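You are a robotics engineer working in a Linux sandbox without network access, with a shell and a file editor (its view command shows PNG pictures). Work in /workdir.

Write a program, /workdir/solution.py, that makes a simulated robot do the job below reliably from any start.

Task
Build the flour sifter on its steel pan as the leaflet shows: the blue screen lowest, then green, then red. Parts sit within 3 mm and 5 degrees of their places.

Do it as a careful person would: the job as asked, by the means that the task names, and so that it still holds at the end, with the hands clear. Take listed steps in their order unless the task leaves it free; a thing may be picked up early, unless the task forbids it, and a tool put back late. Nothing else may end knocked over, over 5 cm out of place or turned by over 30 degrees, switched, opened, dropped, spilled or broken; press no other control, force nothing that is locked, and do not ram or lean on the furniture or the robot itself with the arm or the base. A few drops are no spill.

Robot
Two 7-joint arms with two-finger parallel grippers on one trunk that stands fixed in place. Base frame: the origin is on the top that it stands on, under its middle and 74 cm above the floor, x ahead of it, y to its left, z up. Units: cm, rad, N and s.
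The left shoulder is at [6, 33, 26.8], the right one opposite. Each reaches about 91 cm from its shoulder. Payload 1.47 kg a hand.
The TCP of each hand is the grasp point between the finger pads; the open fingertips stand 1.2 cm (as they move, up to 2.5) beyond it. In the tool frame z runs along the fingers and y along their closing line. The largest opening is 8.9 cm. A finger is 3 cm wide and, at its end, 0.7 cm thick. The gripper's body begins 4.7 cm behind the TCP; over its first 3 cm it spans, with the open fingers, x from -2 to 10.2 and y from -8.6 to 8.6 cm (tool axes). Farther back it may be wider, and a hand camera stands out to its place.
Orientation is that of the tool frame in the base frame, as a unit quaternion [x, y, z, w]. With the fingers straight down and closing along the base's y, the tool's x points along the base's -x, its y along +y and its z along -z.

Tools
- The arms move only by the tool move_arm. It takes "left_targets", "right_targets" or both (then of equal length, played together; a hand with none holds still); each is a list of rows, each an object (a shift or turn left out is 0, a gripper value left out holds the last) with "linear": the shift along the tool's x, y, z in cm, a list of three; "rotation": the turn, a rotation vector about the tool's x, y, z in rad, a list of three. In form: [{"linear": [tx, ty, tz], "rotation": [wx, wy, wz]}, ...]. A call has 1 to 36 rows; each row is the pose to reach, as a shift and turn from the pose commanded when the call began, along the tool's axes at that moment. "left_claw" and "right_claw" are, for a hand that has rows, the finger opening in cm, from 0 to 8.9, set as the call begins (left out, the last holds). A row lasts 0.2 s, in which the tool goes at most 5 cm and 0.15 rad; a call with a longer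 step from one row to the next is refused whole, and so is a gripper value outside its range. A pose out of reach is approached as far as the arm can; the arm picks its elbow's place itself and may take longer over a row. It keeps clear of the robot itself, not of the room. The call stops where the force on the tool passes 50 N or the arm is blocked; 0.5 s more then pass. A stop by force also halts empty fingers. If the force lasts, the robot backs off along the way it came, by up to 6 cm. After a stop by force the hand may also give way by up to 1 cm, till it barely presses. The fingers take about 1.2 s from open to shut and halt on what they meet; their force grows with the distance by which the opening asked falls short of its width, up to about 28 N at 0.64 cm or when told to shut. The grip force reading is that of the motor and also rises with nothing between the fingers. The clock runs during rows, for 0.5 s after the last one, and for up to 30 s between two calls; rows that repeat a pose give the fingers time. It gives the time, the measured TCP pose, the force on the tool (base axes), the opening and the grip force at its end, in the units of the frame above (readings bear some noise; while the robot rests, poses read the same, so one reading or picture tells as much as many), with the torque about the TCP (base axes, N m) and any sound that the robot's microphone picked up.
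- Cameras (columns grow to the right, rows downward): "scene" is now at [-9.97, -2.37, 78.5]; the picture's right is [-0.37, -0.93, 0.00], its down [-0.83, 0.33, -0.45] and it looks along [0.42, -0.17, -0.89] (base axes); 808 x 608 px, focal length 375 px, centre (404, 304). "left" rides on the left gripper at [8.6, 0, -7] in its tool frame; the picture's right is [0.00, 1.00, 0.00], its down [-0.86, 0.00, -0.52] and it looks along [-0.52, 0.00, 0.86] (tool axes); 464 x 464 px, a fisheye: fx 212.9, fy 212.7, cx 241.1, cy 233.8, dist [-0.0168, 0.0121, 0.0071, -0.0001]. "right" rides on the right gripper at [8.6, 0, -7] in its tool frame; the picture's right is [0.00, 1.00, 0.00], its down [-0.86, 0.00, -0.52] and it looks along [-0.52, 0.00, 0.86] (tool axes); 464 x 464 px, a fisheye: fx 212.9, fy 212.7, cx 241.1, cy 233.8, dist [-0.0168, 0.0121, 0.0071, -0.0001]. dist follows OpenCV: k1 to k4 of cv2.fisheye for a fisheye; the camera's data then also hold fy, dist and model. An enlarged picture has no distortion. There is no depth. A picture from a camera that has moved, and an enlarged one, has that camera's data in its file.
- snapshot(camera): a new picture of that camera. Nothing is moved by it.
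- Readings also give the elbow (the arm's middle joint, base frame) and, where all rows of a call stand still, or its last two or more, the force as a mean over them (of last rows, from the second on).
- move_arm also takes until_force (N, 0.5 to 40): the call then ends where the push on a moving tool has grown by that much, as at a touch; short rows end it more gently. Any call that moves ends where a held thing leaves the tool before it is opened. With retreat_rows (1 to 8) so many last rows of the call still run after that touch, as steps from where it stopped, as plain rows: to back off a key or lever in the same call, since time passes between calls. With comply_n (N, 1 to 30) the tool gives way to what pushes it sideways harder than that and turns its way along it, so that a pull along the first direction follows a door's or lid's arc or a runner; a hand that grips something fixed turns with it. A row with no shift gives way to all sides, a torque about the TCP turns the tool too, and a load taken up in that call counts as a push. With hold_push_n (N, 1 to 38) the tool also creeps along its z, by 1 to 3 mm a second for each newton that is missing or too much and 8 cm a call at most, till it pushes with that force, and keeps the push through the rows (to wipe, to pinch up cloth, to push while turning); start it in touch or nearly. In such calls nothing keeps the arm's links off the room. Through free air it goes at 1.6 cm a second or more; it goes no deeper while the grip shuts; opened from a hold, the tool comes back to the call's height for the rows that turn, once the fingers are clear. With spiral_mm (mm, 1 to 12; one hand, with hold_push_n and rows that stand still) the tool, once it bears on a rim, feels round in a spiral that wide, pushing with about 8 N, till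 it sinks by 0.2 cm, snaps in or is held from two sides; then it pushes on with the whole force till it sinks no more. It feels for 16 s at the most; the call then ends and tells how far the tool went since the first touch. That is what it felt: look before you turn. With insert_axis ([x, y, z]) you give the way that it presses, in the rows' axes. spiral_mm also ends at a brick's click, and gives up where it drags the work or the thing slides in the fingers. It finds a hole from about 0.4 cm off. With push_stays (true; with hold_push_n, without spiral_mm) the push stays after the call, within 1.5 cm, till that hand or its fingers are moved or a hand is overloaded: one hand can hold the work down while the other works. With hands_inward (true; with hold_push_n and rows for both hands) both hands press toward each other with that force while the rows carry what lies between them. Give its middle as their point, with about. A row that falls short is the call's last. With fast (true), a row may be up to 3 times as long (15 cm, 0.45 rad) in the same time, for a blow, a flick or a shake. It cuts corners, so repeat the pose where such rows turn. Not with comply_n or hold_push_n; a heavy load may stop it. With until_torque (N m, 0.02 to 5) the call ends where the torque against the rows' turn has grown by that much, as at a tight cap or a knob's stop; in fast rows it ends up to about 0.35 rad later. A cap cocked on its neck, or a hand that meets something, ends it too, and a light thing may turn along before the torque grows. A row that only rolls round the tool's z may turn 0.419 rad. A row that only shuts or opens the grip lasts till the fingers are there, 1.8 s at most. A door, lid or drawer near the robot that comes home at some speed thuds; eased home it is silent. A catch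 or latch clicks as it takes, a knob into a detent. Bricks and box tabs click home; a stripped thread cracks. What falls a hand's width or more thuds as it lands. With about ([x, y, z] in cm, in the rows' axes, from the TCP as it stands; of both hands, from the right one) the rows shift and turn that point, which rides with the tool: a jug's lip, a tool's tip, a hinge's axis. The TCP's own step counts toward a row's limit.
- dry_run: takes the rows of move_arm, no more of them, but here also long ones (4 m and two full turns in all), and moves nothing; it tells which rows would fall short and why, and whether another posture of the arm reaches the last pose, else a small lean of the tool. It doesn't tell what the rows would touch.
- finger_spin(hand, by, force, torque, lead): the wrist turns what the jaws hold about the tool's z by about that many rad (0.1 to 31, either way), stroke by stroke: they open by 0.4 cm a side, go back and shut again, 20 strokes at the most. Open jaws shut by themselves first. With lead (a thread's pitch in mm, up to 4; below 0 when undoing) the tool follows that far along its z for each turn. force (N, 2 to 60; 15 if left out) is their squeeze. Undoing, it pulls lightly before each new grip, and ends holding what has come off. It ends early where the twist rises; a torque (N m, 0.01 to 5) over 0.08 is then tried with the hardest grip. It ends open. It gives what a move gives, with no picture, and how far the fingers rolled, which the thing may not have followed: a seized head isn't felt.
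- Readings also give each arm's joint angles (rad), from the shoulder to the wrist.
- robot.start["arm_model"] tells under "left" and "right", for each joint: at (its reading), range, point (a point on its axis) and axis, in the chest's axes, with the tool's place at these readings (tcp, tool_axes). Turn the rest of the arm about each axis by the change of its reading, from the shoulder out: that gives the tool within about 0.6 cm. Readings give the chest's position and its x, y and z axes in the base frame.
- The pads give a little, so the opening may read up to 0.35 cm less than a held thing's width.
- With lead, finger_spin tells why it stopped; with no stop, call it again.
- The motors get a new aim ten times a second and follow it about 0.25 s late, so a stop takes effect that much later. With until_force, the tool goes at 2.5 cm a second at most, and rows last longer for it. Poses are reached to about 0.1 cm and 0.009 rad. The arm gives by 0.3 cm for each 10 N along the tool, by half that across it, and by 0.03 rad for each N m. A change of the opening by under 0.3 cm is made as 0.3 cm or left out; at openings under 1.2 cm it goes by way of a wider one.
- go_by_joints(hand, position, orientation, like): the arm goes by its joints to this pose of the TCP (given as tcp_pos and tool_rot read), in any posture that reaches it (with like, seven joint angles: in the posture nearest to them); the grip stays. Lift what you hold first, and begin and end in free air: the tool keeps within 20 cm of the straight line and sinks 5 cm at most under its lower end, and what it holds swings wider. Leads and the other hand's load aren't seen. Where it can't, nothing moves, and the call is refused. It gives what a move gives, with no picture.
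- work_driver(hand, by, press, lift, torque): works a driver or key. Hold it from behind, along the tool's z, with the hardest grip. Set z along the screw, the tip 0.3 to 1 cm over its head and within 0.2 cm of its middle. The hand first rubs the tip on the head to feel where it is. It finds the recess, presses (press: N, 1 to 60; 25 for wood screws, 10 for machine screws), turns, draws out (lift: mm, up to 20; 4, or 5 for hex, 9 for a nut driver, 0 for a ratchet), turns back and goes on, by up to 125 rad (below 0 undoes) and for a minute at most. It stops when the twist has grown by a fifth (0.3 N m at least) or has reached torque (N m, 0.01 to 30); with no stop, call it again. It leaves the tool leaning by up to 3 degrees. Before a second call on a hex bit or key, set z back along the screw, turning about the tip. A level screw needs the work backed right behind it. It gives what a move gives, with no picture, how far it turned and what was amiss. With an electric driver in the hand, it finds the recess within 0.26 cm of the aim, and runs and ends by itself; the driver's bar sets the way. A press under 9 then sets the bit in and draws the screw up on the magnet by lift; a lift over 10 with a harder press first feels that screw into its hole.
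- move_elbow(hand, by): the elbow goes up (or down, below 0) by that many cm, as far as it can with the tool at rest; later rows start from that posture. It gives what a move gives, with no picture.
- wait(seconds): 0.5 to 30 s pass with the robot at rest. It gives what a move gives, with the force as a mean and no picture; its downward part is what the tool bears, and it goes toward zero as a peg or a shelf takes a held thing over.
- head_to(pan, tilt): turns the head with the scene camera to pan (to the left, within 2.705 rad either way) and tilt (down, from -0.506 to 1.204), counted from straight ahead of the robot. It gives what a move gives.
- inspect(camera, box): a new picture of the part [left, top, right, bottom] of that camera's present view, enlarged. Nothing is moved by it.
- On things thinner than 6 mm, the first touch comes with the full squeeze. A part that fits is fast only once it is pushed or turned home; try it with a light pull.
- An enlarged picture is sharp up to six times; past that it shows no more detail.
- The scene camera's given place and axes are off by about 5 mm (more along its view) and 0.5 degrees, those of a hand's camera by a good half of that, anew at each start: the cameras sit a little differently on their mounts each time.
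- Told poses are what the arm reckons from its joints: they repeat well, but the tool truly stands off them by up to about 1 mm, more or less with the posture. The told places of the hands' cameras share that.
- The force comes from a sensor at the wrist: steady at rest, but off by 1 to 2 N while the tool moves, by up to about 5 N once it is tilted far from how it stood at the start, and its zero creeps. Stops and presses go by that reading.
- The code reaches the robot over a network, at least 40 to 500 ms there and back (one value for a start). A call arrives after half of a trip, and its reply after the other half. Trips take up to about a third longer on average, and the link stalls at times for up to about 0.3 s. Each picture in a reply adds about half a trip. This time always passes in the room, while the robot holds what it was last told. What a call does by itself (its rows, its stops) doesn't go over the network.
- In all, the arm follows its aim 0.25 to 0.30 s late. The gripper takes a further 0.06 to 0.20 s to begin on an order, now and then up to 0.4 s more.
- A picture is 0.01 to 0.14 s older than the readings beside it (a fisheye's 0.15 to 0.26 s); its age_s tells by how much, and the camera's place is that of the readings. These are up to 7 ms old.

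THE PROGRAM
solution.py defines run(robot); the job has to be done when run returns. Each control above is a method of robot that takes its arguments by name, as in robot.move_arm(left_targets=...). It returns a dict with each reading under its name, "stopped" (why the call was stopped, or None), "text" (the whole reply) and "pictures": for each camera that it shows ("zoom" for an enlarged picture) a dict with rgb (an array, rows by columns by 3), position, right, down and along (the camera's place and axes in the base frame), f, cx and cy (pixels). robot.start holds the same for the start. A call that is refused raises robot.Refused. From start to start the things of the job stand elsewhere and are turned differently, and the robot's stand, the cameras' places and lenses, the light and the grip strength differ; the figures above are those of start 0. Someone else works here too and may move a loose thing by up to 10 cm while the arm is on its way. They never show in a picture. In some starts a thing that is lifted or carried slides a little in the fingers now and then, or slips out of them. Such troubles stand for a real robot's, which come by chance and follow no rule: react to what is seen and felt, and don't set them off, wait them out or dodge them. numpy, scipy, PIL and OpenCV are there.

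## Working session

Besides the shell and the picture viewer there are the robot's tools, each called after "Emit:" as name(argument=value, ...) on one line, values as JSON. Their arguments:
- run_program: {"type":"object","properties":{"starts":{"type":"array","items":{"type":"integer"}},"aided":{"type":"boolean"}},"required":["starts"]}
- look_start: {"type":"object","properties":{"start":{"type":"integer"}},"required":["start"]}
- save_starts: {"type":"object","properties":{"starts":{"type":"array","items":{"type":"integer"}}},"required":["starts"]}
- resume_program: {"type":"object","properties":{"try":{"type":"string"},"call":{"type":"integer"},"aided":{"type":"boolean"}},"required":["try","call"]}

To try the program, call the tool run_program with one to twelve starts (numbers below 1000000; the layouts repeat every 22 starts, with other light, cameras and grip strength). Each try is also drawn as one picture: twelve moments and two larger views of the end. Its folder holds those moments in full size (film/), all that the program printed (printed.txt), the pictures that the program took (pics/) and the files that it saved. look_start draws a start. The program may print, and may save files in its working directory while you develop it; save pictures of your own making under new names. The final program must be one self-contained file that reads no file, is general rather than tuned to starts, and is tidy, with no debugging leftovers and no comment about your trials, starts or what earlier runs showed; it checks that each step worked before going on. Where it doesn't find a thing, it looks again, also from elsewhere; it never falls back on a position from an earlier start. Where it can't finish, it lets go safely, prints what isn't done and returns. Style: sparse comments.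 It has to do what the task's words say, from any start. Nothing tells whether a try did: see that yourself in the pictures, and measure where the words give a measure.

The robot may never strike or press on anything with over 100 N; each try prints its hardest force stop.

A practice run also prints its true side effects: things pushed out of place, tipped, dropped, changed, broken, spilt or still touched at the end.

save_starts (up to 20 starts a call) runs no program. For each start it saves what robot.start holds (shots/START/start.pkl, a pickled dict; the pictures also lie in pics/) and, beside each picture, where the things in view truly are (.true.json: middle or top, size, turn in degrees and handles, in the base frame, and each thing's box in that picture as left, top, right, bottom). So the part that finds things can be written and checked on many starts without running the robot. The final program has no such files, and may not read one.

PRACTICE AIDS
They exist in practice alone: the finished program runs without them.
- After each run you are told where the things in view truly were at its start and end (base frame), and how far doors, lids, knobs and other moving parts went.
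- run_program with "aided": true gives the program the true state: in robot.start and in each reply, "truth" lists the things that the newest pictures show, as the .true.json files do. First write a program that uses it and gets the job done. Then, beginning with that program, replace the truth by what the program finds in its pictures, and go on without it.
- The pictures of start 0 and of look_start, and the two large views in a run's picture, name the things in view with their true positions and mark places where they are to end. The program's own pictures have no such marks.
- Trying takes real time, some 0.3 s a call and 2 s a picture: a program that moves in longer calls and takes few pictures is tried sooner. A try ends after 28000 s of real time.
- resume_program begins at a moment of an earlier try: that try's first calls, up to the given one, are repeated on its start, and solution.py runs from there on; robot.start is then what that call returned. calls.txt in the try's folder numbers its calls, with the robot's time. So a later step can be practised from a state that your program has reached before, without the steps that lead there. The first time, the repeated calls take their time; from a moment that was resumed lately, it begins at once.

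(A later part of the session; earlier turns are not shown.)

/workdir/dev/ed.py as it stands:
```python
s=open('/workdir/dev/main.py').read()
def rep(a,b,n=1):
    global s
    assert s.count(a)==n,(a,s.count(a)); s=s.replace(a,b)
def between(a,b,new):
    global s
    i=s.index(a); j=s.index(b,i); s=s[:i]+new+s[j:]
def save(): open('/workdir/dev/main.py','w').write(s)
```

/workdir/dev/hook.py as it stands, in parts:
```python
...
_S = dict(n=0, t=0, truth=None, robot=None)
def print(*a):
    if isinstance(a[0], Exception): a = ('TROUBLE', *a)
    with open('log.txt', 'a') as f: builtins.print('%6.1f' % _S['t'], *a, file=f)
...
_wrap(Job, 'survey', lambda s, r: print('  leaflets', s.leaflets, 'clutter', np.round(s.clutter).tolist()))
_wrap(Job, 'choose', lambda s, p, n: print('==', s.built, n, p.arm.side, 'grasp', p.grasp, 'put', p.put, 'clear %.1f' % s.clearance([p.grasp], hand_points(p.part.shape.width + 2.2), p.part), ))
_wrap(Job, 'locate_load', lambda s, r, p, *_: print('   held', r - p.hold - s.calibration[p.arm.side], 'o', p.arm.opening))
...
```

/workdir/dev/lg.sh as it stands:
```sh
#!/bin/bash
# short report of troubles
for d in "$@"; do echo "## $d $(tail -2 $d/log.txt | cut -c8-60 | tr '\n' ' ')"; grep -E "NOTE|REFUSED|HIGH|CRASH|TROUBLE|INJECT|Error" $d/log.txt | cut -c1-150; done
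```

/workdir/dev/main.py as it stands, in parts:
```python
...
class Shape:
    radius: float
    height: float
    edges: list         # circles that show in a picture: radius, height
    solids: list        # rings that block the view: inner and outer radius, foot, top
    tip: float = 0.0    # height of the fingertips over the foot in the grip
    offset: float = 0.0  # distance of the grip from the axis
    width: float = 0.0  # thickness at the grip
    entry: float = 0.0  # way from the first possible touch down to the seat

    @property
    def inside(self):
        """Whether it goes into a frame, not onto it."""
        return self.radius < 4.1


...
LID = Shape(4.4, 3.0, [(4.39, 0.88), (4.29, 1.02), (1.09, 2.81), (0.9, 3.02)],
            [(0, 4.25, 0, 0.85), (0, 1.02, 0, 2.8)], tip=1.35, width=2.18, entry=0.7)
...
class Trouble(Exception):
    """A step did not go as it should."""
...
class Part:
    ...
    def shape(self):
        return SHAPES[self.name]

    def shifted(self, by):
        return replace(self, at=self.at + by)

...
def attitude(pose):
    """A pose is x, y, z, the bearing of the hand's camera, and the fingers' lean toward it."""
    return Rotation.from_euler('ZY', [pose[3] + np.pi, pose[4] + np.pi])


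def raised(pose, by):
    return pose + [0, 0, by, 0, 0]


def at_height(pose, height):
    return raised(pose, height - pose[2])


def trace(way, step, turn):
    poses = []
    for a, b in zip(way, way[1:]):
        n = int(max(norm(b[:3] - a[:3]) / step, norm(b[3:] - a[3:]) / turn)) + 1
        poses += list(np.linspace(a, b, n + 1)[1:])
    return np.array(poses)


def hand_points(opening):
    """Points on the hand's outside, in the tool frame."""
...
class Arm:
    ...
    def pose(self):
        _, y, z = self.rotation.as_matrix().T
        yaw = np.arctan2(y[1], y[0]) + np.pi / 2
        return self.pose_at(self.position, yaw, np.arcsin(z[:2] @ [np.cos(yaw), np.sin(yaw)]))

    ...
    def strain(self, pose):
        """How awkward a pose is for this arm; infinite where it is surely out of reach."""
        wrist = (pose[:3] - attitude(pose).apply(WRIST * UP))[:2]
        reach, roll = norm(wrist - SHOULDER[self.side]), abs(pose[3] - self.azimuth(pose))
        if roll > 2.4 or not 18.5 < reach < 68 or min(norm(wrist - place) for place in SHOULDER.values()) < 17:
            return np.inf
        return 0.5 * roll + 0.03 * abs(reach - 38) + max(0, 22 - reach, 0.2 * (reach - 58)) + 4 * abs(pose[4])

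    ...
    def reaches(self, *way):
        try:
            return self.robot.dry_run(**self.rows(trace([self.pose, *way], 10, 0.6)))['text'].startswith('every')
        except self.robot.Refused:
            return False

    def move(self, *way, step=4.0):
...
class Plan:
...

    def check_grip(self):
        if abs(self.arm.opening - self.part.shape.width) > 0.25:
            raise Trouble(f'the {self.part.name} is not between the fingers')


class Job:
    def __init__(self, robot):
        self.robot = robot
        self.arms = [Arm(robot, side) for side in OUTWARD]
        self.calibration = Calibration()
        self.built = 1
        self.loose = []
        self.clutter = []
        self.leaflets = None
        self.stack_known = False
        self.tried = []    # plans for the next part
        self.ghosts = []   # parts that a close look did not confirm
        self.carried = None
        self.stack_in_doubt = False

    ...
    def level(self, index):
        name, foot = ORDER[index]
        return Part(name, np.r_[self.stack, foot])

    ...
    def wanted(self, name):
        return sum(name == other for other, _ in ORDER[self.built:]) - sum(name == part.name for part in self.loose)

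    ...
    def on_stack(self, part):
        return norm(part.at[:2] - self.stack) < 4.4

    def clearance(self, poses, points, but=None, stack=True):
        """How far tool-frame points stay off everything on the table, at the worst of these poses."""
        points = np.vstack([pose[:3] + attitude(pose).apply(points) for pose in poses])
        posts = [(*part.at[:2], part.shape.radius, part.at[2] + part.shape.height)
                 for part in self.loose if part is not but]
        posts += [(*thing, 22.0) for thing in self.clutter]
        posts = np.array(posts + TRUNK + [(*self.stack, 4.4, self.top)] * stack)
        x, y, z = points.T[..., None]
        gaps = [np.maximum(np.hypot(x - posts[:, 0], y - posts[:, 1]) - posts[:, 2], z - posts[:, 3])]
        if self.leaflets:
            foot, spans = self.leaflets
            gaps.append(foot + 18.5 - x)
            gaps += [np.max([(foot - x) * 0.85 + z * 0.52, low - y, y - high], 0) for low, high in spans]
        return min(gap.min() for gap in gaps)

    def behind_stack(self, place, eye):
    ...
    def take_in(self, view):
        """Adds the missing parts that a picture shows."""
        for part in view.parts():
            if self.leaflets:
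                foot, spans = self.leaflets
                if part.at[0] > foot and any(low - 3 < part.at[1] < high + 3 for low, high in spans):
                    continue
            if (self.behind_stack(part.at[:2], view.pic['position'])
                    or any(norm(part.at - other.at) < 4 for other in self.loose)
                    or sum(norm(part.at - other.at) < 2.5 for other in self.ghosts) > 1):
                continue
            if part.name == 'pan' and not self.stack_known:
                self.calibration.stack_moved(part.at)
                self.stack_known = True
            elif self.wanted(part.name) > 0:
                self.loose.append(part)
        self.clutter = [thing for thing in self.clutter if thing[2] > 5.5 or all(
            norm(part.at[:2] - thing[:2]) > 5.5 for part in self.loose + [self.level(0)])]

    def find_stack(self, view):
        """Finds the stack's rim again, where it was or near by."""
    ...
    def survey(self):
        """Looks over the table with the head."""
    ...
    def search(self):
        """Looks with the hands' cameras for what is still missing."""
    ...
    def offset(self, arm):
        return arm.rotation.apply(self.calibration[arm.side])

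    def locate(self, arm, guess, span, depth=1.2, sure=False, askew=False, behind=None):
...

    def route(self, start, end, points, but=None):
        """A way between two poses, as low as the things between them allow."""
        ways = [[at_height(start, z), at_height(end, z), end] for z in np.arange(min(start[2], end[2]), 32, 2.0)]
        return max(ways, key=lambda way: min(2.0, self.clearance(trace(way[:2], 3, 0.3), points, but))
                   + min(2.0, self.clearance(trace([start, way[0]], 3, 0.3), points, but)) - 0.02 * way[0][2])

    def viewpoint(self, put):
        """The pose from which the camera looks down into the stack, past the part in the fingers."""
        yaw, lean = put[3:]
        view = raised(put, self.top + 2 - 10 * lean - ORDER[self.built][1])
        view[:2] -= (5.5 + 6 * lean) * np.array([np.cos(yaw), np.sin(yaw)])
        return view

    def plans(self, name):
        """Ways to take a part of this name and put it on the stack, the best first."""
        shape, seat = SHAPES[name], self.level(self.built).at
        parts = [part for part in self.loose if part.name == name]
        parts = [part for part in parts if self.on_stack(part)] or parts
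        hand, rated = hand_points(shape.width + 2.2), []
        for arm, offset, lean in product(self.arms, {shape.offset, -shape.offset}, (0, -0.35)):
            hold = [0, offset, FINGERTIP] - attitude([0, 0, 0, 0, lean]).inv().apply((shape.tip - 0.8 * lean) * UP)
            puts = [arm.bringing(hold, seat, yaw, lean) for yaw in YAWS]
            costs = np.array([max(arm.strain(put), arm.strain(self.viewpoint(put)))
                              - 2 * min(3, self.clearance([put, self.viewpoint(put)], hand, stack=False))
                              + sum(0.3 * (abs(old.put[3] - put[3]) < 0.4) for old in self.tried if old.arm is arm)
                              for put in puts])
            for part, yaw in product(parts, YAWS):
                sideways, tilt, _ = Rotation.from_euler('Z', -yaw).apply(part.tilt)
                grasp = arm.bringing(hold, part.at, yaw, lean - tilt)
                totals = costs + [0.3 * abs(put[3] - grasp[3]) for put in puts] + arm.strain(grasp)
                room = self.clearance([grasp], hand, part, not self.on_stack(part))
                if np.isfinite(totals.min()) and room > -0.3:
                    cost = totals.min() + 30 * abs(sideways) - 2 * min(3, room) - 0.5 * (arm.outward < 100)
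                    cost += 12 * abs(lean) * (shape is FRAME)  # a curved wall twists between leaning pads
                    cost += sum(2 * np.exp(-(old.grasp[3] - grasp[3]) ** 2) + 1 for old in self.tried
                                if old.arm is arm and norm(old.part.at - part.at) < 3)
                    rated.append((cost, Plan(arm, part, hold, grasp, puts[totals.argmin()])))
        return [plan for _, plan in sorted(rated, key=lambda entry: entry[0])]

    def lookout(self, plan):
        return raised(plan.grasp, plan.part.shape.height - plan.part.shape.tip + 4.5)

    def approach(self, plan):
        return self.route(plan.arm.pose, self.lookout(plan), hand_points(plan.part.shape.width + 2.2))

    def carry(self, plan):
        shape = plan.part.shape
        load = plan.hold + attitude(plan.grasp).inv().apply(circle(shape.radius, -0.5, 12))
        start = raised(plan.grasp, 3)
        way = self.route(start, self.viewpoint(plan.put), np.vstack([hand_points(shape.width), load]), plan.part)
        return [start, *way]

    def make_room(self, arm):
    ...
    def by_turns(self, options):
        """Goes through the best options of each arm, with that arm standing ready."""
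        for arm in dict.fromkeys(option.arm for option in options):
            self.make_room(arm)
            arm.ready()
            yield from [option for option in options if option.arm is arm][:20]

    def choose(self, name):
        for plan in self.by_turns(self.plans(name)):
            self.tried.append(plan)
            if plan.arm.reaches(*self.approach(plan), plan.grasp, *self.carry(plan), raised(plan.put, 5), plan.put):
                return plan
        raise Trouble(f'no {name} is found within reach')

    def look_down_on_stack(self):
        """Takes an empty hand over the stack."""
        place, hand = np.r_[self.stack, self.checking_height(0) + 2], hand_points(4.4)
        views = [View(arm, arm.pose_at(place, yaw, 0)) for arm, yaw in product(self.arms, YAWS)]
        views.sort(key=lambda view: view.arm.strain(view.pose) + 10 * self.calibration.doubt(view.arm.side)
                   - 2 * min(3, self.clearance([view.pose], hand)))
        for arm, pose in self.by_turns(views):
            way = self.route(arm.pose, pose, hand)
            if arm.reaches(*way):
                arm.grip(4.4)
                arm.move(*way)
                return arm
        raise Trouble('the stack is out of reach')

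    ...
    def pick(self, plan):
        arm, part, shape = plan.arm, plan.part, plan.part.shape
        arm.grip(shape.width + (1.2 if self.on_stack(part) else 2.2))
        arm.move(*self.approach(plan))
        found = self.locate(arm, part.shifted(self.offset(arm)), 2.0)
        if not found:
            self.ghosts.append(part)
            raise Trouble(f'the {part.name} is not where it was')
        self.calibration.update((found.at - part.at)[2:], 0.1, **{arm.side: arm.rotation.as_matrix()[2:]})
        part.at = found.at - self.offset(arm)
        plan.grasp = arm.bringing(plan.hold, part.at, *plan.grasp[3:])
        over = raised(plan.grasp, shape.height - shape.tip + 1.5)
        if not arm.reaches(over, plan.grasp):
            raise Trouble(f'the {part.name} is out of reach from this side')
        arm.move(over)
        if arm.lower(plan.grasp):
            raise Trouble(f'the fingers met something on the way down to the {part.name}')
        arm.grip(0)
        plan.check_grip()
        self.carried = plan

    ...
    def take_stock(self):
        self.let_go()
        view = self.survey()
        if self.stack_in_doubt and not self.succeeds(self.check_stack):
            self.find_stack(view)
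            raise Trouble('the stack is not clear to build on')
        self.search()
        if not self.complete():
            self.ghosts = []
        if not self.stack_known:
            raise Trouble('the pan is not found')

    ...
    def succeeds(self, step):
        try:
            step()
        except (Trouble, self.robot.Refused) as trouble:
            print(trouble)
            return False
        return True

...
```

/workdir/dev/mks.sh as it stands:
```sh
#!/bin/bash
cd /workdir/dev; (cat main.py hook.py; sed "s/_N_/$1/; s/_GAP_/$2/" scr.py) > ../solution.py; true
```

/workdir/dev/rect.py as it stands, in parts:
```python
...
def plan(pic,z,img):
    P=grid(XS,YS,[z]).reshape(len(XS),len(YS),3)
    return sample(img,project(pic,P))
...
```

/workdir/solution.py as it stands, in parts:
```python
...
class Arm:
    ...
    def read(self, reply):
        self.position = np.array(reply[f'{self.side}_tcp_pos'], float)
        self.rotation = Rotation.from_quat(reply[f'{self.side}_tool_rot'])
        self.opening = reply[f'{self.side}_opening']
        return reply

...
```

View /workdir/m.png

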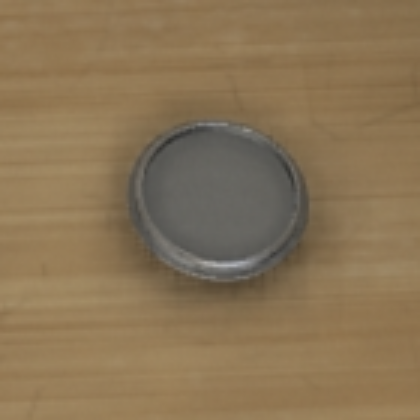

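```bash
cd /workdir/dev && cp main.py main_v4.py && python3 - <<'E'
from ed import *
rep('''    def clearance(self, poses, points, but=None, stack=True):
        """How far tool-frame points stay off everything on the table, at the worst of these poses."""
        points = np.vstack([pose[:3] + attitude(pose).apply(points) for pose in poses])
''','''    def gaps(self, poses, points, but=None, stack=True):
        """How far tool-frame points stay off each thing on the table, at each of these poses."""
        points = np.array([pose[:3] + attitude(pose).apply(points) for pose in poses])
''')
rep("        return min(gap.min() for gap in gaps)\n","        return np.hstack([gap.min(0) for gap in gaps])\n")
between("    def route(self,","    def viewpoint(",'''    def route(self, arm, start, end, points, but=None):
        """A way to `end` that keeps low for as long as it can, and clear of the things on the table."""
        def way(height, share, bulge):
            bend = at_height(start + share * (end - start), height) + [bulge, 0, 0, 0, 0]
            crest = at_height(bend, max(height, end[2]))
            return [at_height(start, height), bend, crest, crest, at_height(end, crest[2]), end]

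        def cost(way):
            poses = trace([start, *way], 3, 0.3)
            crowding = np.maximum(2 - self.gaps(poses, points, but), 0) ** 2
            return crowding.sum() + 0.002 * poses[:, 2].sum() + sum(np.isinf(arm.strain(pose)) for pose in poses)

        heights = np.arange(min(start[2], end[2]), 32, 2.0)
        return min((way(*choice) for choice in product(heights, (0.3, 0.5, 0.7), (0, 8, 18))), key=cost)

''')
rep("self.clearance([put, self.viewpoint(put)], hand, stack=False))","self.gaps([put, self.viewpoint(put)], hand, stack=False).min())")
rep("self.clearance([grasp], hand, part, not self.on_stack(part))","self.gaps([grasp], hand, part, not self.on_stack(part)).min()")
rep("self.clearance([view.pose], hand))","self.gaps([view.pose], hand).min())")
rep("self.route(arm.pose, pose, hand)","self.route(arm, arm.pose, pose, hand)")
rep("return self.route(plan.arm.pose, self.lookout(plan), hand_points(plan.part.shape.width + 2.2))",
    "return self.route(plan.arm, plan.arm.pose, self.lookout(plan), hand_points(plan.part.shape.width + 2.2))")
rep("""        start = raised(plan.grasp, 3)
        way = self.route(start, self.viewpoint(plan.put), np.vstack([hand_points(shape.width), load]), plan.part)
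        return [start, *way]
""","""        start, points = raised(plan.grasp, 3), np.vstack([hand_points(shape.width), load])
        return [start, *self.route(plan.arm, start, self.viewpoint(plan.put), points, plan.part)]
""")
rep("""        if self.wanted(part.name) > 0:
            found = (self.locate(""","""        below = self.level(self.built - 1).shifted(self.offset(arm))
        uncovered = part.shape is LID and self.locate(arm, below, 1.0)  # from above, the open stack resembles the lid
        if self.wanted(part.name) > 0 and not uncovered:
            found = (self.locate(""")
rep("""        view = self.survey()
        if self.stack_in_doubt and not self.succeeds(self.check_stack):
            self.find_stack(view)
            raise Trouble('the stack is not clear to build on')
        self.search()
""","""        view = self.survey()
        self.search()
        if self.stack_in_doubt and not self.succeeds(self.check_stack):
            self.find_stack(view)
            raise Trouble('the stack is not clear to build on')
""")
save()
E
sed -i 's/s.clearance(\[p.grasp\], hand_points(p.part.shape.width + 2.2), p.part)/s.gaps([p.grasp], hand_points(p.part.shape.width + 2.2), p.part).min()/' hook.py
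cat >> hook.py <<'E'
_route = Job.route
def _r(s, arm, start, end, points, but=None):
    t = time.process_time(); w = _route(s, arm, start, end, points, but); _S['route'] = (w, s.gaps(trace([start, *w], 3, .3), points, but).min(), time.process_time() - t); return w
Job.route = _r
_mv = Arm.move
def _m(s, *way, **k):
    r = _S.get('route')
    if r and len(way) >= len(r[0]) and way[-1] is r[0][-1]: print('   route', r[0][0][:3].round(), r[0][1][:3].round(), r[0][-1][:3].round(), 'gap %.1f cpu %.2f' % r[1:])
    return _mv(s, *way, **k)
Arm.move = _m
E
grep -n "clearance" main.py; sed -n '/def gaps/,/def behind_stack/p' main.py
```

```text
    def gaps(self, poses, points, but=None, stack=True):
        """How far tool-frame points stay off each thing on the table, at each of these poses."""
        points = np.array([pose[:3] + attitude(pose).apply(points) for pose in poses])
        posts = [(*part.at[:2], part.shape.radius, part.at[2] + part.shape.height)
                 for part in self.loose if part is not but]
        posts += [(*thing, 22.0) for thing in self.clutter]
        posts = np.array(posts + TRUNK + [(*self.stack, 4.4, self.top)] * stack)
        x, y, z = points.T[..., None]
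        gaps = [np.maximum(np.hypot(x - posts[:, 0], y - posts[:, 1]) - posts[:, 2], z - posts[:, 3])]
        if self.leaflets:
            foot, spans = self.leaflets
            gaps.append(foot + 18.5 - x)
            gaps += [np.max([(foot - x) * 0.85 + z * 0.52, low - y, y - high], 0) for low, high in spans]
        return np.hstack([gap.min(0) for gap in gaps])

    def behind_stack(self, place, eye):
```

```bash
cd /workdir && dev/mks.sh 5 0.8 && python3 -c "import ast;ast.parse(open('solution.py').read())"
```

```text
(no output)
```

Emit:
run_program(starts=[154,162,173,175,176,177], aided=true)

```text
start 154: the program ran to its end; ended at 646 s after 377 calls; force stops 0; side effects: none; picture: runs/024_start154/film.png
truly, at the start (base frame, cm): sifter pan middle [36.4, -22.2, 1.8], turned -92.0 degrees; sieve frame middle [11.9, -6.0, 2.0], turned -95.0 degrees; fine screen middle [34.2, -33.4, 1.1], turned -4.0 degrees; sweeper middle [43.8, 2.6, 0.8], turned 51.0 degrees; sieve frame middle [19.4, -48.1, 2.0], turned 2.0 degrees; medium screen middle [46.1, -11.7, 1.1], turned -91.0 degrees; sweeper middle [38.8, -55.5, 0.8], turned 158.0 degrees; sieve frame middle [24.8, 1.8, 2.0], turned 161.0 degrees; coarse screen middle [31.4, -45.6, 1.1], turned -91.0 degrees; sweeper middle [22.2, -23.4, 0.8], turned 32.0 degrees; sifter lid middle [46.0, -34.2, 1.5], turned -66.0 degrees; flour sifter leaflet middle [63.4, -23.0, 13.3], turned -90.0 degrees; spindle middle [41.5, 17.8, 8.1], turned -90.0 degrees; spindle holder middle [41.5, 17.8, 1.5], turned -90.0 degrees; crank middle [46.5, 29.9, 1.9], turned -90.0 degrees; setting ring middle [39.5, 26.5, 0.5], turned -90.0 degrees
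truly, at the end (base frame, cm): sifter pan middle [11.7, -13.9, 1.8], turned -54.0 degrees; sieve frame middle [11.7, -13.9, 8.2], turned -63.0 degrees; fine screen middle [11.7, -13.8, 5.0], turned -66.0 degrees; sweeper middle [12.2, -13.5, 8.4], turned 38.0 degrees; sieve frame middle [11.6, -13.8, 11.5], turned 34.0 degrees; medium screen middle [11.7, -13.9, 8.3], turned -136.0 degrees; sweeper middle [11.0, -13.8, 5.1], turned 173.0 degrees; sieve frame middle [11.7, -13.9, 4.9], turned 150.0 degrees; coarse screen middle [11.6, -13.9, 11.6], turned -75.0 degrees; sweeper middle [12.4, -13.7, 11.7], turned 17.0 degrees; sifter lid middle [11.7, -13.9, 14.3], turned -90.0 degrees

start 162: the program ran to its end; ended at 654 s after 369 calls; force stops 0; side effects: none; picture: runs/024_start162/film.png
truly, at the start (base frame, cm): sifter pan middle [31.1, 1.7, 1.8], turned -178.0 degrees; sieve frame middle [12.2, 10.2, 2.0], turned -108.0 degrees; fine screen middle [32.0, -10.4, 1.1], turned -99.0 degrees; sweeper middle [49.5, 31.3, 0.8], turned 11.0 degrees; sieve frame middle [13.5, -4.0, 2.0], turned -118.0 degrees; medium screen middle [27.7, 15.5, 1.1], turned -82.0 degrees; sweeper middle [32.4, -24.9, 0.8], turned 172.0 degrees; sieve frame middle [19.9, 27.8, 2.0], turned -177.0 degrees; coarse screen middle [10.8, -17.9, 1.1], turned -94.0 degrees; sweeper middle [39.9, 14.2, 0.8], turned 166.0 degrees; sifter lid middle [43.5, -5.0, 1.5], turned -90.0 degrees; flour sifter leaflet middle [58.4, 2.0, 13.3], turned -90.0 degrees
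truly, at the end (base frame, cm): sifter pan middle [35.5, 8.8, 1.8], turned 77.0 degrees; sieve frame middle [35.6, 8.9, 4.9], turned -67.0 degrees; fine screen middle [35.6, 8.8, 5.0], turned -84.0 degrees; sweeper middle [36.0, 9.3, 11.7], turned 56.0 degrees; sieve frame middle [35.6, 8.8, 8.2], turned -90.0 degrees; medium screen middle [35.7, 8.8, 8.3], turned -82.0 degrees; sweeper middle [35.0, 8.5, 8.4], turned -158.0 degrees; sieve frame middle [35.6, 8.8, 11.5], turned -164.0 degrees; coarse screen middle [35.7, 8.7, 11.6], turned -64.0 degrees; sweeper middle [34.9, 9.2, 5.1], turned 152.0 degrees; sifter lid middle [35.6, 8.8, 14.3], turned -131.0 degrees

start 173: the program ran to its end; ended at 534 s after 338 calls; force stops 0; side effects: none; picture: runs/024_start173/film.png
truly, at the start (base frame, cm): sifter pan middle [28.7, -0.2, 1.8], turned -93.0 degrees; sieve frame middle [19.2, 18.5, 2.0], turned -3.0 degrees; fine screen middle [28.0, -12.2, 1.1], turned -77.0 degrees; sweeper middle [46.2, 32.2, 0.8], turned -102.0 degrees; sieve frame middle [12.3, 0.0, 2.0], turned -169.0 degrees; medium screen middle [30.5, 11.8, 1.1], turned 179.0 degrees; sweeper middle [15.9, -20.9, 0.8], turned 82.0 degrees; sieve frame middle [25.3, 29.8, 2.0], turned 179.0 degrees; coarse screen middle [35.4, -25.1, 1.1], turned 33.0 degrees; sweeper middle [43.0, 10.7, 0.8], turned -38.0 degrees; sifter lid middle [43.5, -5.0, 1.5], turned -90.0 degrees; flour sifter leaflet middle [58.4, 2.0, 13.3], turned -90.0 degrees
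truly, at the end (base frame, cm): sifter pan middle [7.1, -11.1, 1.8], turned -66.0 degrees; sieve frame middle [7.2, -11.1, 4.9], turned -86.0 degrees; fine screen middle [7.2, -11.1, 5.0], turned 179.0 degrees; sweeper middle [7.6, -10.5, 5.1], turned 58.0 degrees; sieve frame middle [7.2, -11.1, 11.5], turned -145.0 degrees; medium screen middle [7.2, -11.1, 8.3], turned 44.0 degrees; sieve frame middle [7.2, -11.1, 8.2], turned 152.0 degrees; coarse screen middle [7.1, -11.1, 11.6], turned -163.0 degrees; sweeper middle [7.3, -11.8, 8.4], turned -85.0 degrees; sifter lid middle [7.1, -11.1, 14.3], turned -60.0 degrees

start 175: the program ran to its end; ended at 640 s after 338 calls; force stops 0; side effects: none; picture: runs/024_start175/film.png
truly, at the start (base frame, cm): sifter pan middle [34.6, -1.4, 1.8], turned -93.0 degrees; sieve frame middle [19.7, 8.5, 2.0], turned -16.0 degrees; fine screen middle [45.7, -15.3, 1.1], turned -73.0 degrees; sweeper middle [46.7, 12.0, 0.8], turned -62.0 degrees; sieve frame middle [20.7, -5.3, 2.0], turned 164.0 degrees; medium screen middle [33.6, 10.1, 1.1], turned -75.0 degrees; sweeper middle [34.7, -13.2, 0.8], turned 2.0 degrees; sieve frame middle [30.9, 24.1, 2.0], turned 144.0 degrees; coarse screen middle [29.4, -24.5, 1.1], turned -103.0 degrees; sweeper middle [42.2, 25.1, 0.8], turned 88.0 degrees; sifter lid middle [47.9, 1.2, 1.5], turned 94.0 degrees; flour sifter leaflet middle [64.2, -4.8, 13.3], turned -89.0 degrees; spindle middle [41.5, 37.8, 8.1], turned -90.0 degrees; spindle holder middle [41.5, 37.8, 1.5], turned -90.0 degrees
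truly, at the end (base frame, cm): sifter pan middle [26.2, -15.8, 1.8], turned -120.0 degrees; sieve frame middle [26.2, -15.7, 4.9], turned -13.0 degrees; fine screen middle [26.2, -15.8, 5.0], turned -88.0 degrees; sweeper middle [26.2, -16.4, 8.4], turned -93.0 degrees; sieve frame middle [26.2, -15.7, 8.2], turned -175.0 degrees; medium screen middle [26.2, -15.7, 8.3], turned -90.0 degrees; sweeper middle [27.0, -15.5, 11.7], turned 26.0 degrees; sieve frame middle [26.3, -15.7, 11.5], turned 170.0 degrees; coarse screen middle [26.3, -15.8, 11.6], turned -103.0 degrees; sweeper middle [25.4, -15.8, 5.1], turned -180.0 degrees; sifter lid middle [26.2, -15.8, 14.3], turned 54.0 degrees
truly, parts that move: light switch rocker turns from -7 (shut) to 7 (open) degrees: 7 at the start, 7 to 7 on the way, 7 at the end

start 176: the program ran to its end; ended at 492 s after 314 calls; force stops 0; side effects: none; picture: runs/024_start176/film.png
truly, at the start (base frame, cm): sifter pan middle [36.4, -22.3, 1.8], turned -92.0 degrees; sieve frame middle [11.9, -6.0, 2.0], turned -95.0 degrees; fine screen middle [34.2, -33.4, 1.1], turned -4.0 degrees; sweeper middle [43.8, 2.6, 0.8], turned 51.0 degrees; sieve frame middle [19.4, -48.2, 2.0], turned 2.0 degrees; medium screen middle [46.1, -11.7, 1.1], turned -91.0 degrees; sweeper middle [38.8, -55.5, 0.8], turned 158.0 degrees; sieve frame middle [24.8, 1.8, 2.0], turned 161.0 degrees; coarse screen middle [31.4, -45.6, 1.1], turned -91.0 degrees; sweeper middle [22.2, -23.4, 0.8], turned 32.0 degrees; sifter lid middle [46.0, -34.3, 1.5], turned -66.0 degrees; spindle middle [41.5, 17.8, 8.1], turned -90.0 degrees; flour sifter leaflet middle [63.4, -23.0, 13.3], turned -90.0 degrees; spindle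 holder middle [41.5, 17.8, 1.5], turned -90.0 degrees; ring burr middle [31.8, 24.0, 1.2], turned -90.0 degrees; setting ring middle [39.5, 26.5, 0.5], turned -90.0 degrees
truly, at the end (base frame, cm): sifter pan middle [40.9, -55.4, 1.8], turned -150.0 degrees; sieve frame middle [40.9, -55.4, 8.2], turned -95.0 degrees; fine screen middle [40.8, -55.3, 5.0], turned -35.0 degrees; sweeper middle [41.5, -55.6, 8.4], turned -29.0 degrees; sieve frame middle [40.9, -55.4, 11.5], turned -17.0 degrees; medium screen middle [40.9, -55.3, 8.3], turned -137.0 degrees; sweeper middle [40.2, -55.0, 5.1], turned 158.0 degrees; sieve frame middle [40.9, -55.4, 4.9], turned 84.0 degrees; coarse screen middle [40.9, -55.3, 11.6], turned -121.0 degrees; sweeper middle [41.5, -55.7, 11.7], turned -28.0 degrees; sifter lid middle [13.1, -60.1, 1.5], turned -171.0 degrees
truly, parts that move: light switch rocker turns from -7 (shut) to 7 (open) degrees: 7 at the start, 7 to 7 on the way, 7 at the end

start 177: the program ran to its end; ended at 523 s after 341 calls; force stops 0; side effects: none; picture: runs/024_start177/film.png
truly, at the start (base frame, cm): sifter pan middle [41.8, 5.8, 1.8], turned -1.0 degrees; sieve frame middle [24.6, 12.0, 2.0], turned 87.0 degrees; fine screen middle [29.6, -8.1, 1.1], turned 80.0 degrees; sweeper middle [44.7, 16.9, 0.8], turned 58.0 degrees; sieve frame middle [13.5, -13.4, 2.0], turned 167.0 degrees; medium screen middle [23.1, 26.8, 1.1], turned 49.0 degrees; sweeper middle [47.4, -19.4, 0.8], turned 119.0 degrees; sieve frame middle [42.0, 30.9, 2.0], turned -154.0 degrees; coarse screen middle [31.5, -27.7, 1.1], turned -99.0 degrees; sweeper middle [28.8, 2.4, 0.8], turned 172.0 degrees; sifter lid middle [46.6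, -6.7, 1.5], turned -84.0 degrees; flour sifter leaflet middle [63.4, 2.0, 13.3], turned -90.0 degrees; spindle middle [41.5, 42.8, 8.1], turned -90.0 degrees
truly, at the end (base frame, cm): sifter pan middle [35.2, 16.2, 1.8], turned 30.0 degrees; sieve frame middle [35.2, 16.2, 8.2], turned 87.0 degrees; fine screen middle [35.2, 16.2, 5.0], turned 110.0 degrees; sweeper middle [35.6, 16.8, 5.1], turned 58.0 degrees; sieve frame middle [35.2, 16.2, 11.5], turned 129.0 degrees; medium screen middle [35.1, 16.2, 8.3], turned 34.0 degrees; sweeper middle [34.5, 15.9, 8.4], turned -153.0 degrees; sieve frame middle [35.2, 16.2, 4.9], turned -155.0 degrees; coarse screen middle [35.2, 16.2, 11.6], turned -54.0 degrees; sweeper middle [34.6, 16.5, 11.7], turned 158.0 degrees; sifter lid middle [35.2, 16.3, 14.3], turned -68.0 degrees
```

```bash
cd /workdir && dev/lg.sh runs/024* | cut -c1-140 | uniq -f1 -c | head -40; grep " view " runs/024_start176/log.txt | tail -12 | cut -c1-150; grep -h " route " runs/024*/log.txt | awk '{print $(NF-2), $NF}' | sort -n | awk '{g[NR]=$1; c+=$2} END{print NR, g[1],g[2],g[3],g[5],g[10],g[int(NR/2)], c/NR}'; sed -n '/SCRAMBLED/,$p' runs/024_start177/log.txt | grep route | head -22
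```

```text
      1 ## runs/024_start154 The sifter is built. cpu 26.7 
      1  140.4    NOTE move_arm stopped in row 6 (right hand): the held thing left the tool; the commanded pose is now the measured one []
      1  266.5    seat False [0.03 0.   0.43] HIGH
      1  348.7 TROUBLE the sweeper is not between the fingers
      1 ## runs/024_start162 The sifter is built. cpu 23.3 
      1  586.7    NOTE move_arm stopped in row 10 (right hand): the held thing left the tool; the commanded pose is now the measured one ['heard: th
      1  586.7 TROUBLE right arm: stopped in row 10 (right hand): the held thing left the tool; the commanded pose is now the measured one
      1 ## runs/024_start173 The sifter is built. cpu 21.9 
      1 ## runs/024_start175 The sifter is built. cpu 21.6 
      1 ## runs/024_start176 Not done: lid cpu 26.7 
      8  467.9 TROUBLE no lid is found within reach
      1 ## runs/024_start177 The sifter is built. cpu 21.5 
  13.4   view 1 stack [ 37.  -22.2] red screen[ 32. -46.] green screen[ 47. -11.] blue screen[ 35. -33.] lid[ 47. -34.] sweeper[ 22. -24.] frame[12. -
  16.5   view 2 stack [ 37.  -22.2] red screen[ 32. -46.] green screen[ 47. -11.] blue screen[ 35. -33.] lid[ 47. -34.] sweeper[ 22. -24.] frame[12. -
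 200.3   view 9 stack [ 41.4 -55.6] red screen[ 32. -46.] green screen[ 41. -22.] blue screen[ 35. -33.] lid[43. 50.] sweeper[ 22. -24.] sweeper[ 39. 
 203.5   view 10 stack [ 41.4 -55.6] red screen[ 32. -46.] green screen[ 41. -22.] blue screen[ 35. -33.] lid[43. 50.] sweeper[ 22. -24.] sweeper[ 39.
 476.8   view 59 stack [ 40.93 -55.37] lid[43. 50.] missing []
 478.7   view 60 stack [ 40.93 -55.37] lid[43. 50.] missing []
 480.7   view 61 stack [ 40.93 -55.37] lid[43. 50.] missing []
 482.7   view 62 stack [ 40.93 -55.37] lid[43. 50.] missing []
 484.7   view 63 stack [ 40.93 -55.37] lid[43. 50.] missing []
 486.8   view 64 stack [ 40.93 -55.37] lid[43. 50.] missing []
 488.7   view 65 stack [ 40.93 -55.37] lid[43. 50.] missing []
194 0.3 0.6 1.1 1.5 1.5 2.5 0.205825
 230.2    route [40. 27. 13.] [40. 27. 13.] [43. 28. 11.] gap 4.5 cpu 0.15
 239.2    route [42. 27. 11.] [38. 23. 11.] [30. 12. 10.] gap 1.1 cpu 0.24
 255.8    route [40. 27. 13.] [32. 21. 13.] [13.  8.  9.] gap 3.8 cpu 0.23
 266.2    route [13.  8. 14.] [18. 11. 14.] [30. 18. 12.] gap 1.5 cpu 0.21
 283.9    route [39. 27.  9.] [49. 24.  9.] [45. 17.  9.] gap 3.1 cpu 0.18
 293.0    route [44. 16. 14.] [40. 16. 14.] [30. 16. 12.] gap 1.5 cpu 0.19
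 309.7    route [39. 27. 13.] [34. 22. 13.] [22. 10. 11.] gap 3.6 cpu 0.18
 319.4    route [22.  9. 16.] [25. 13. 16.] [28. 17. 13.] gap 1.5 cpu 0.19
 345.9    route [ 39. -27.  15.] [ 35. -11.  15.] [23. 27.  9.] gap 2.5 cpu 0.43
 357.3    route [23. 27. 16.] [26. 22. 16.] [33. 11. 15.] gap 1.5 cpu 0.19
 374.4    route [ 39. -27.   9.] [ 36. -23.   9.] [ 28. -12.   9.] gap 3.9 cpu 0.17
 383.4    route [ 28. -12.  16.] [29. -5. 16.] [33. 11. 15.] gap 1.5 cpu 0.15
 400.3    route [ 39. -27.  11.] [26. -5. 11.] [14. 18. 11.] gap 4.0 cpu 0.17
 411.7    route [13. 17. 17.] [28. 15. 17.] [34.  9. 17.] gap 1.5 cpu 0.13
 427.5    route [ 40. -27.  11.] [ 37. -27.  11.] [ 32. -28.   9.] gap 4.5 cpu 0.11
 436.0    route [ 32. -28.  20.] [ 32. -16.  20.] [32. 11. 19.] gap 1.5 cpu 0.17
 454.1    route [ 39. -27.   9.] [ 32. -22.   9.] [ 15. -10.   9.] gap 4.5 cpu 0.18
 463.8    route [ 14. -10.  20.] [20. -4. 20.] [32. 11. 19.] gap 1.5 cpu 0.18
 492.4    route [39. 27. 18.] [34.  9. 18.] [31.  2. 10.] gap 2.0 cpu 0.14
 502.4    route [31.  1. 21.] [31. 10. 21.] [30. 19. 19.] gap 1.5 cpu 0.15
```

```bash
cd /workdir/dev && python3 - <<'E'
from ed import *
rep("def route(self, arm, start, end, points, but=None):","def route(self, arm, start, end, points, but=None, shares=(0.3, 0.5, 0.7)):")
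rep('''"""A way to `end` that keeps low for as long as it can, and clear of the things on the table."""''',
    '''"""A way to `end`, clear of the things on the table, that keeps low for one of these shares of it."""''')
rep("crest = at_height(bend, max(height, end[2]))","crest = at_height(bend, max(height, end[2] + 1))")
rep("product(heights, (0.3, 0.5, 0.7), (0, 8, 18))","product(heights, shares, (0, 8, 18))")
between("    def approach(self, plan):","    def carry(",'''    def approach(self, arm, goal):
        """A way for the empty hand, which comes down only near its goal."""
        return [*self.route(arm, goal, at_height(arm.pose, 21), hand_points(4.4), shares=[0.3])[-2::-1], goal]

''')
between("    def choose(self, name):","    def look_down_on_stack",'''    def choose(self, name):
        for plan in self.by_turns(self.plans(name)):
            self.tried.append(plan)
            if plan.arm.reaches(*self.approach(plan.arm, plan.lookout), plan.grasp,
                                *self.carry(plan), raised(plan.put, 5), plan.put):
                return plan
        self.ghosts += [part for part in self.loose if part.name == name]
        raise Trouble(f'no {name} is found within reach')

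''')
between("    def lookout(self, plan):","    def approach(","")
rep("""    def check_grip(self):""","""    @property
    def lookout(self):
        return raised(self.grasp, self.part.shape.height - self.part.shape.tip + 4.5)

    def check_grip(self):""")
rep("arm.move(*self.approach(plan))","arm.move(*self.approach(arm, plan.lookout))")
rep("way = self.route(arm, arm.pose, pose, hand)","way = self.approach(arm, pose)")
rep("# parts that a close look did not confirm","# parts that were not confirmed by a close look")
save()
h=open('hook.py').read()
h=h.replace("def _r(s, arm, start, end, points, but=None):","def _r(s, arm, start, end, points, but=None, **k):").replace("_route(s, arm, start, end, points, but);","_route(s, arm, start, end, points, but, **k);")
h=h.replace("way[-1] is r[0][-1]: print","any(way[-2] is p for p in r[0]): print")
open('hook.py','w').write(h)
E
./mks.sh 5 0.8; python3 -c "import main"
```

```text
(no output)
```

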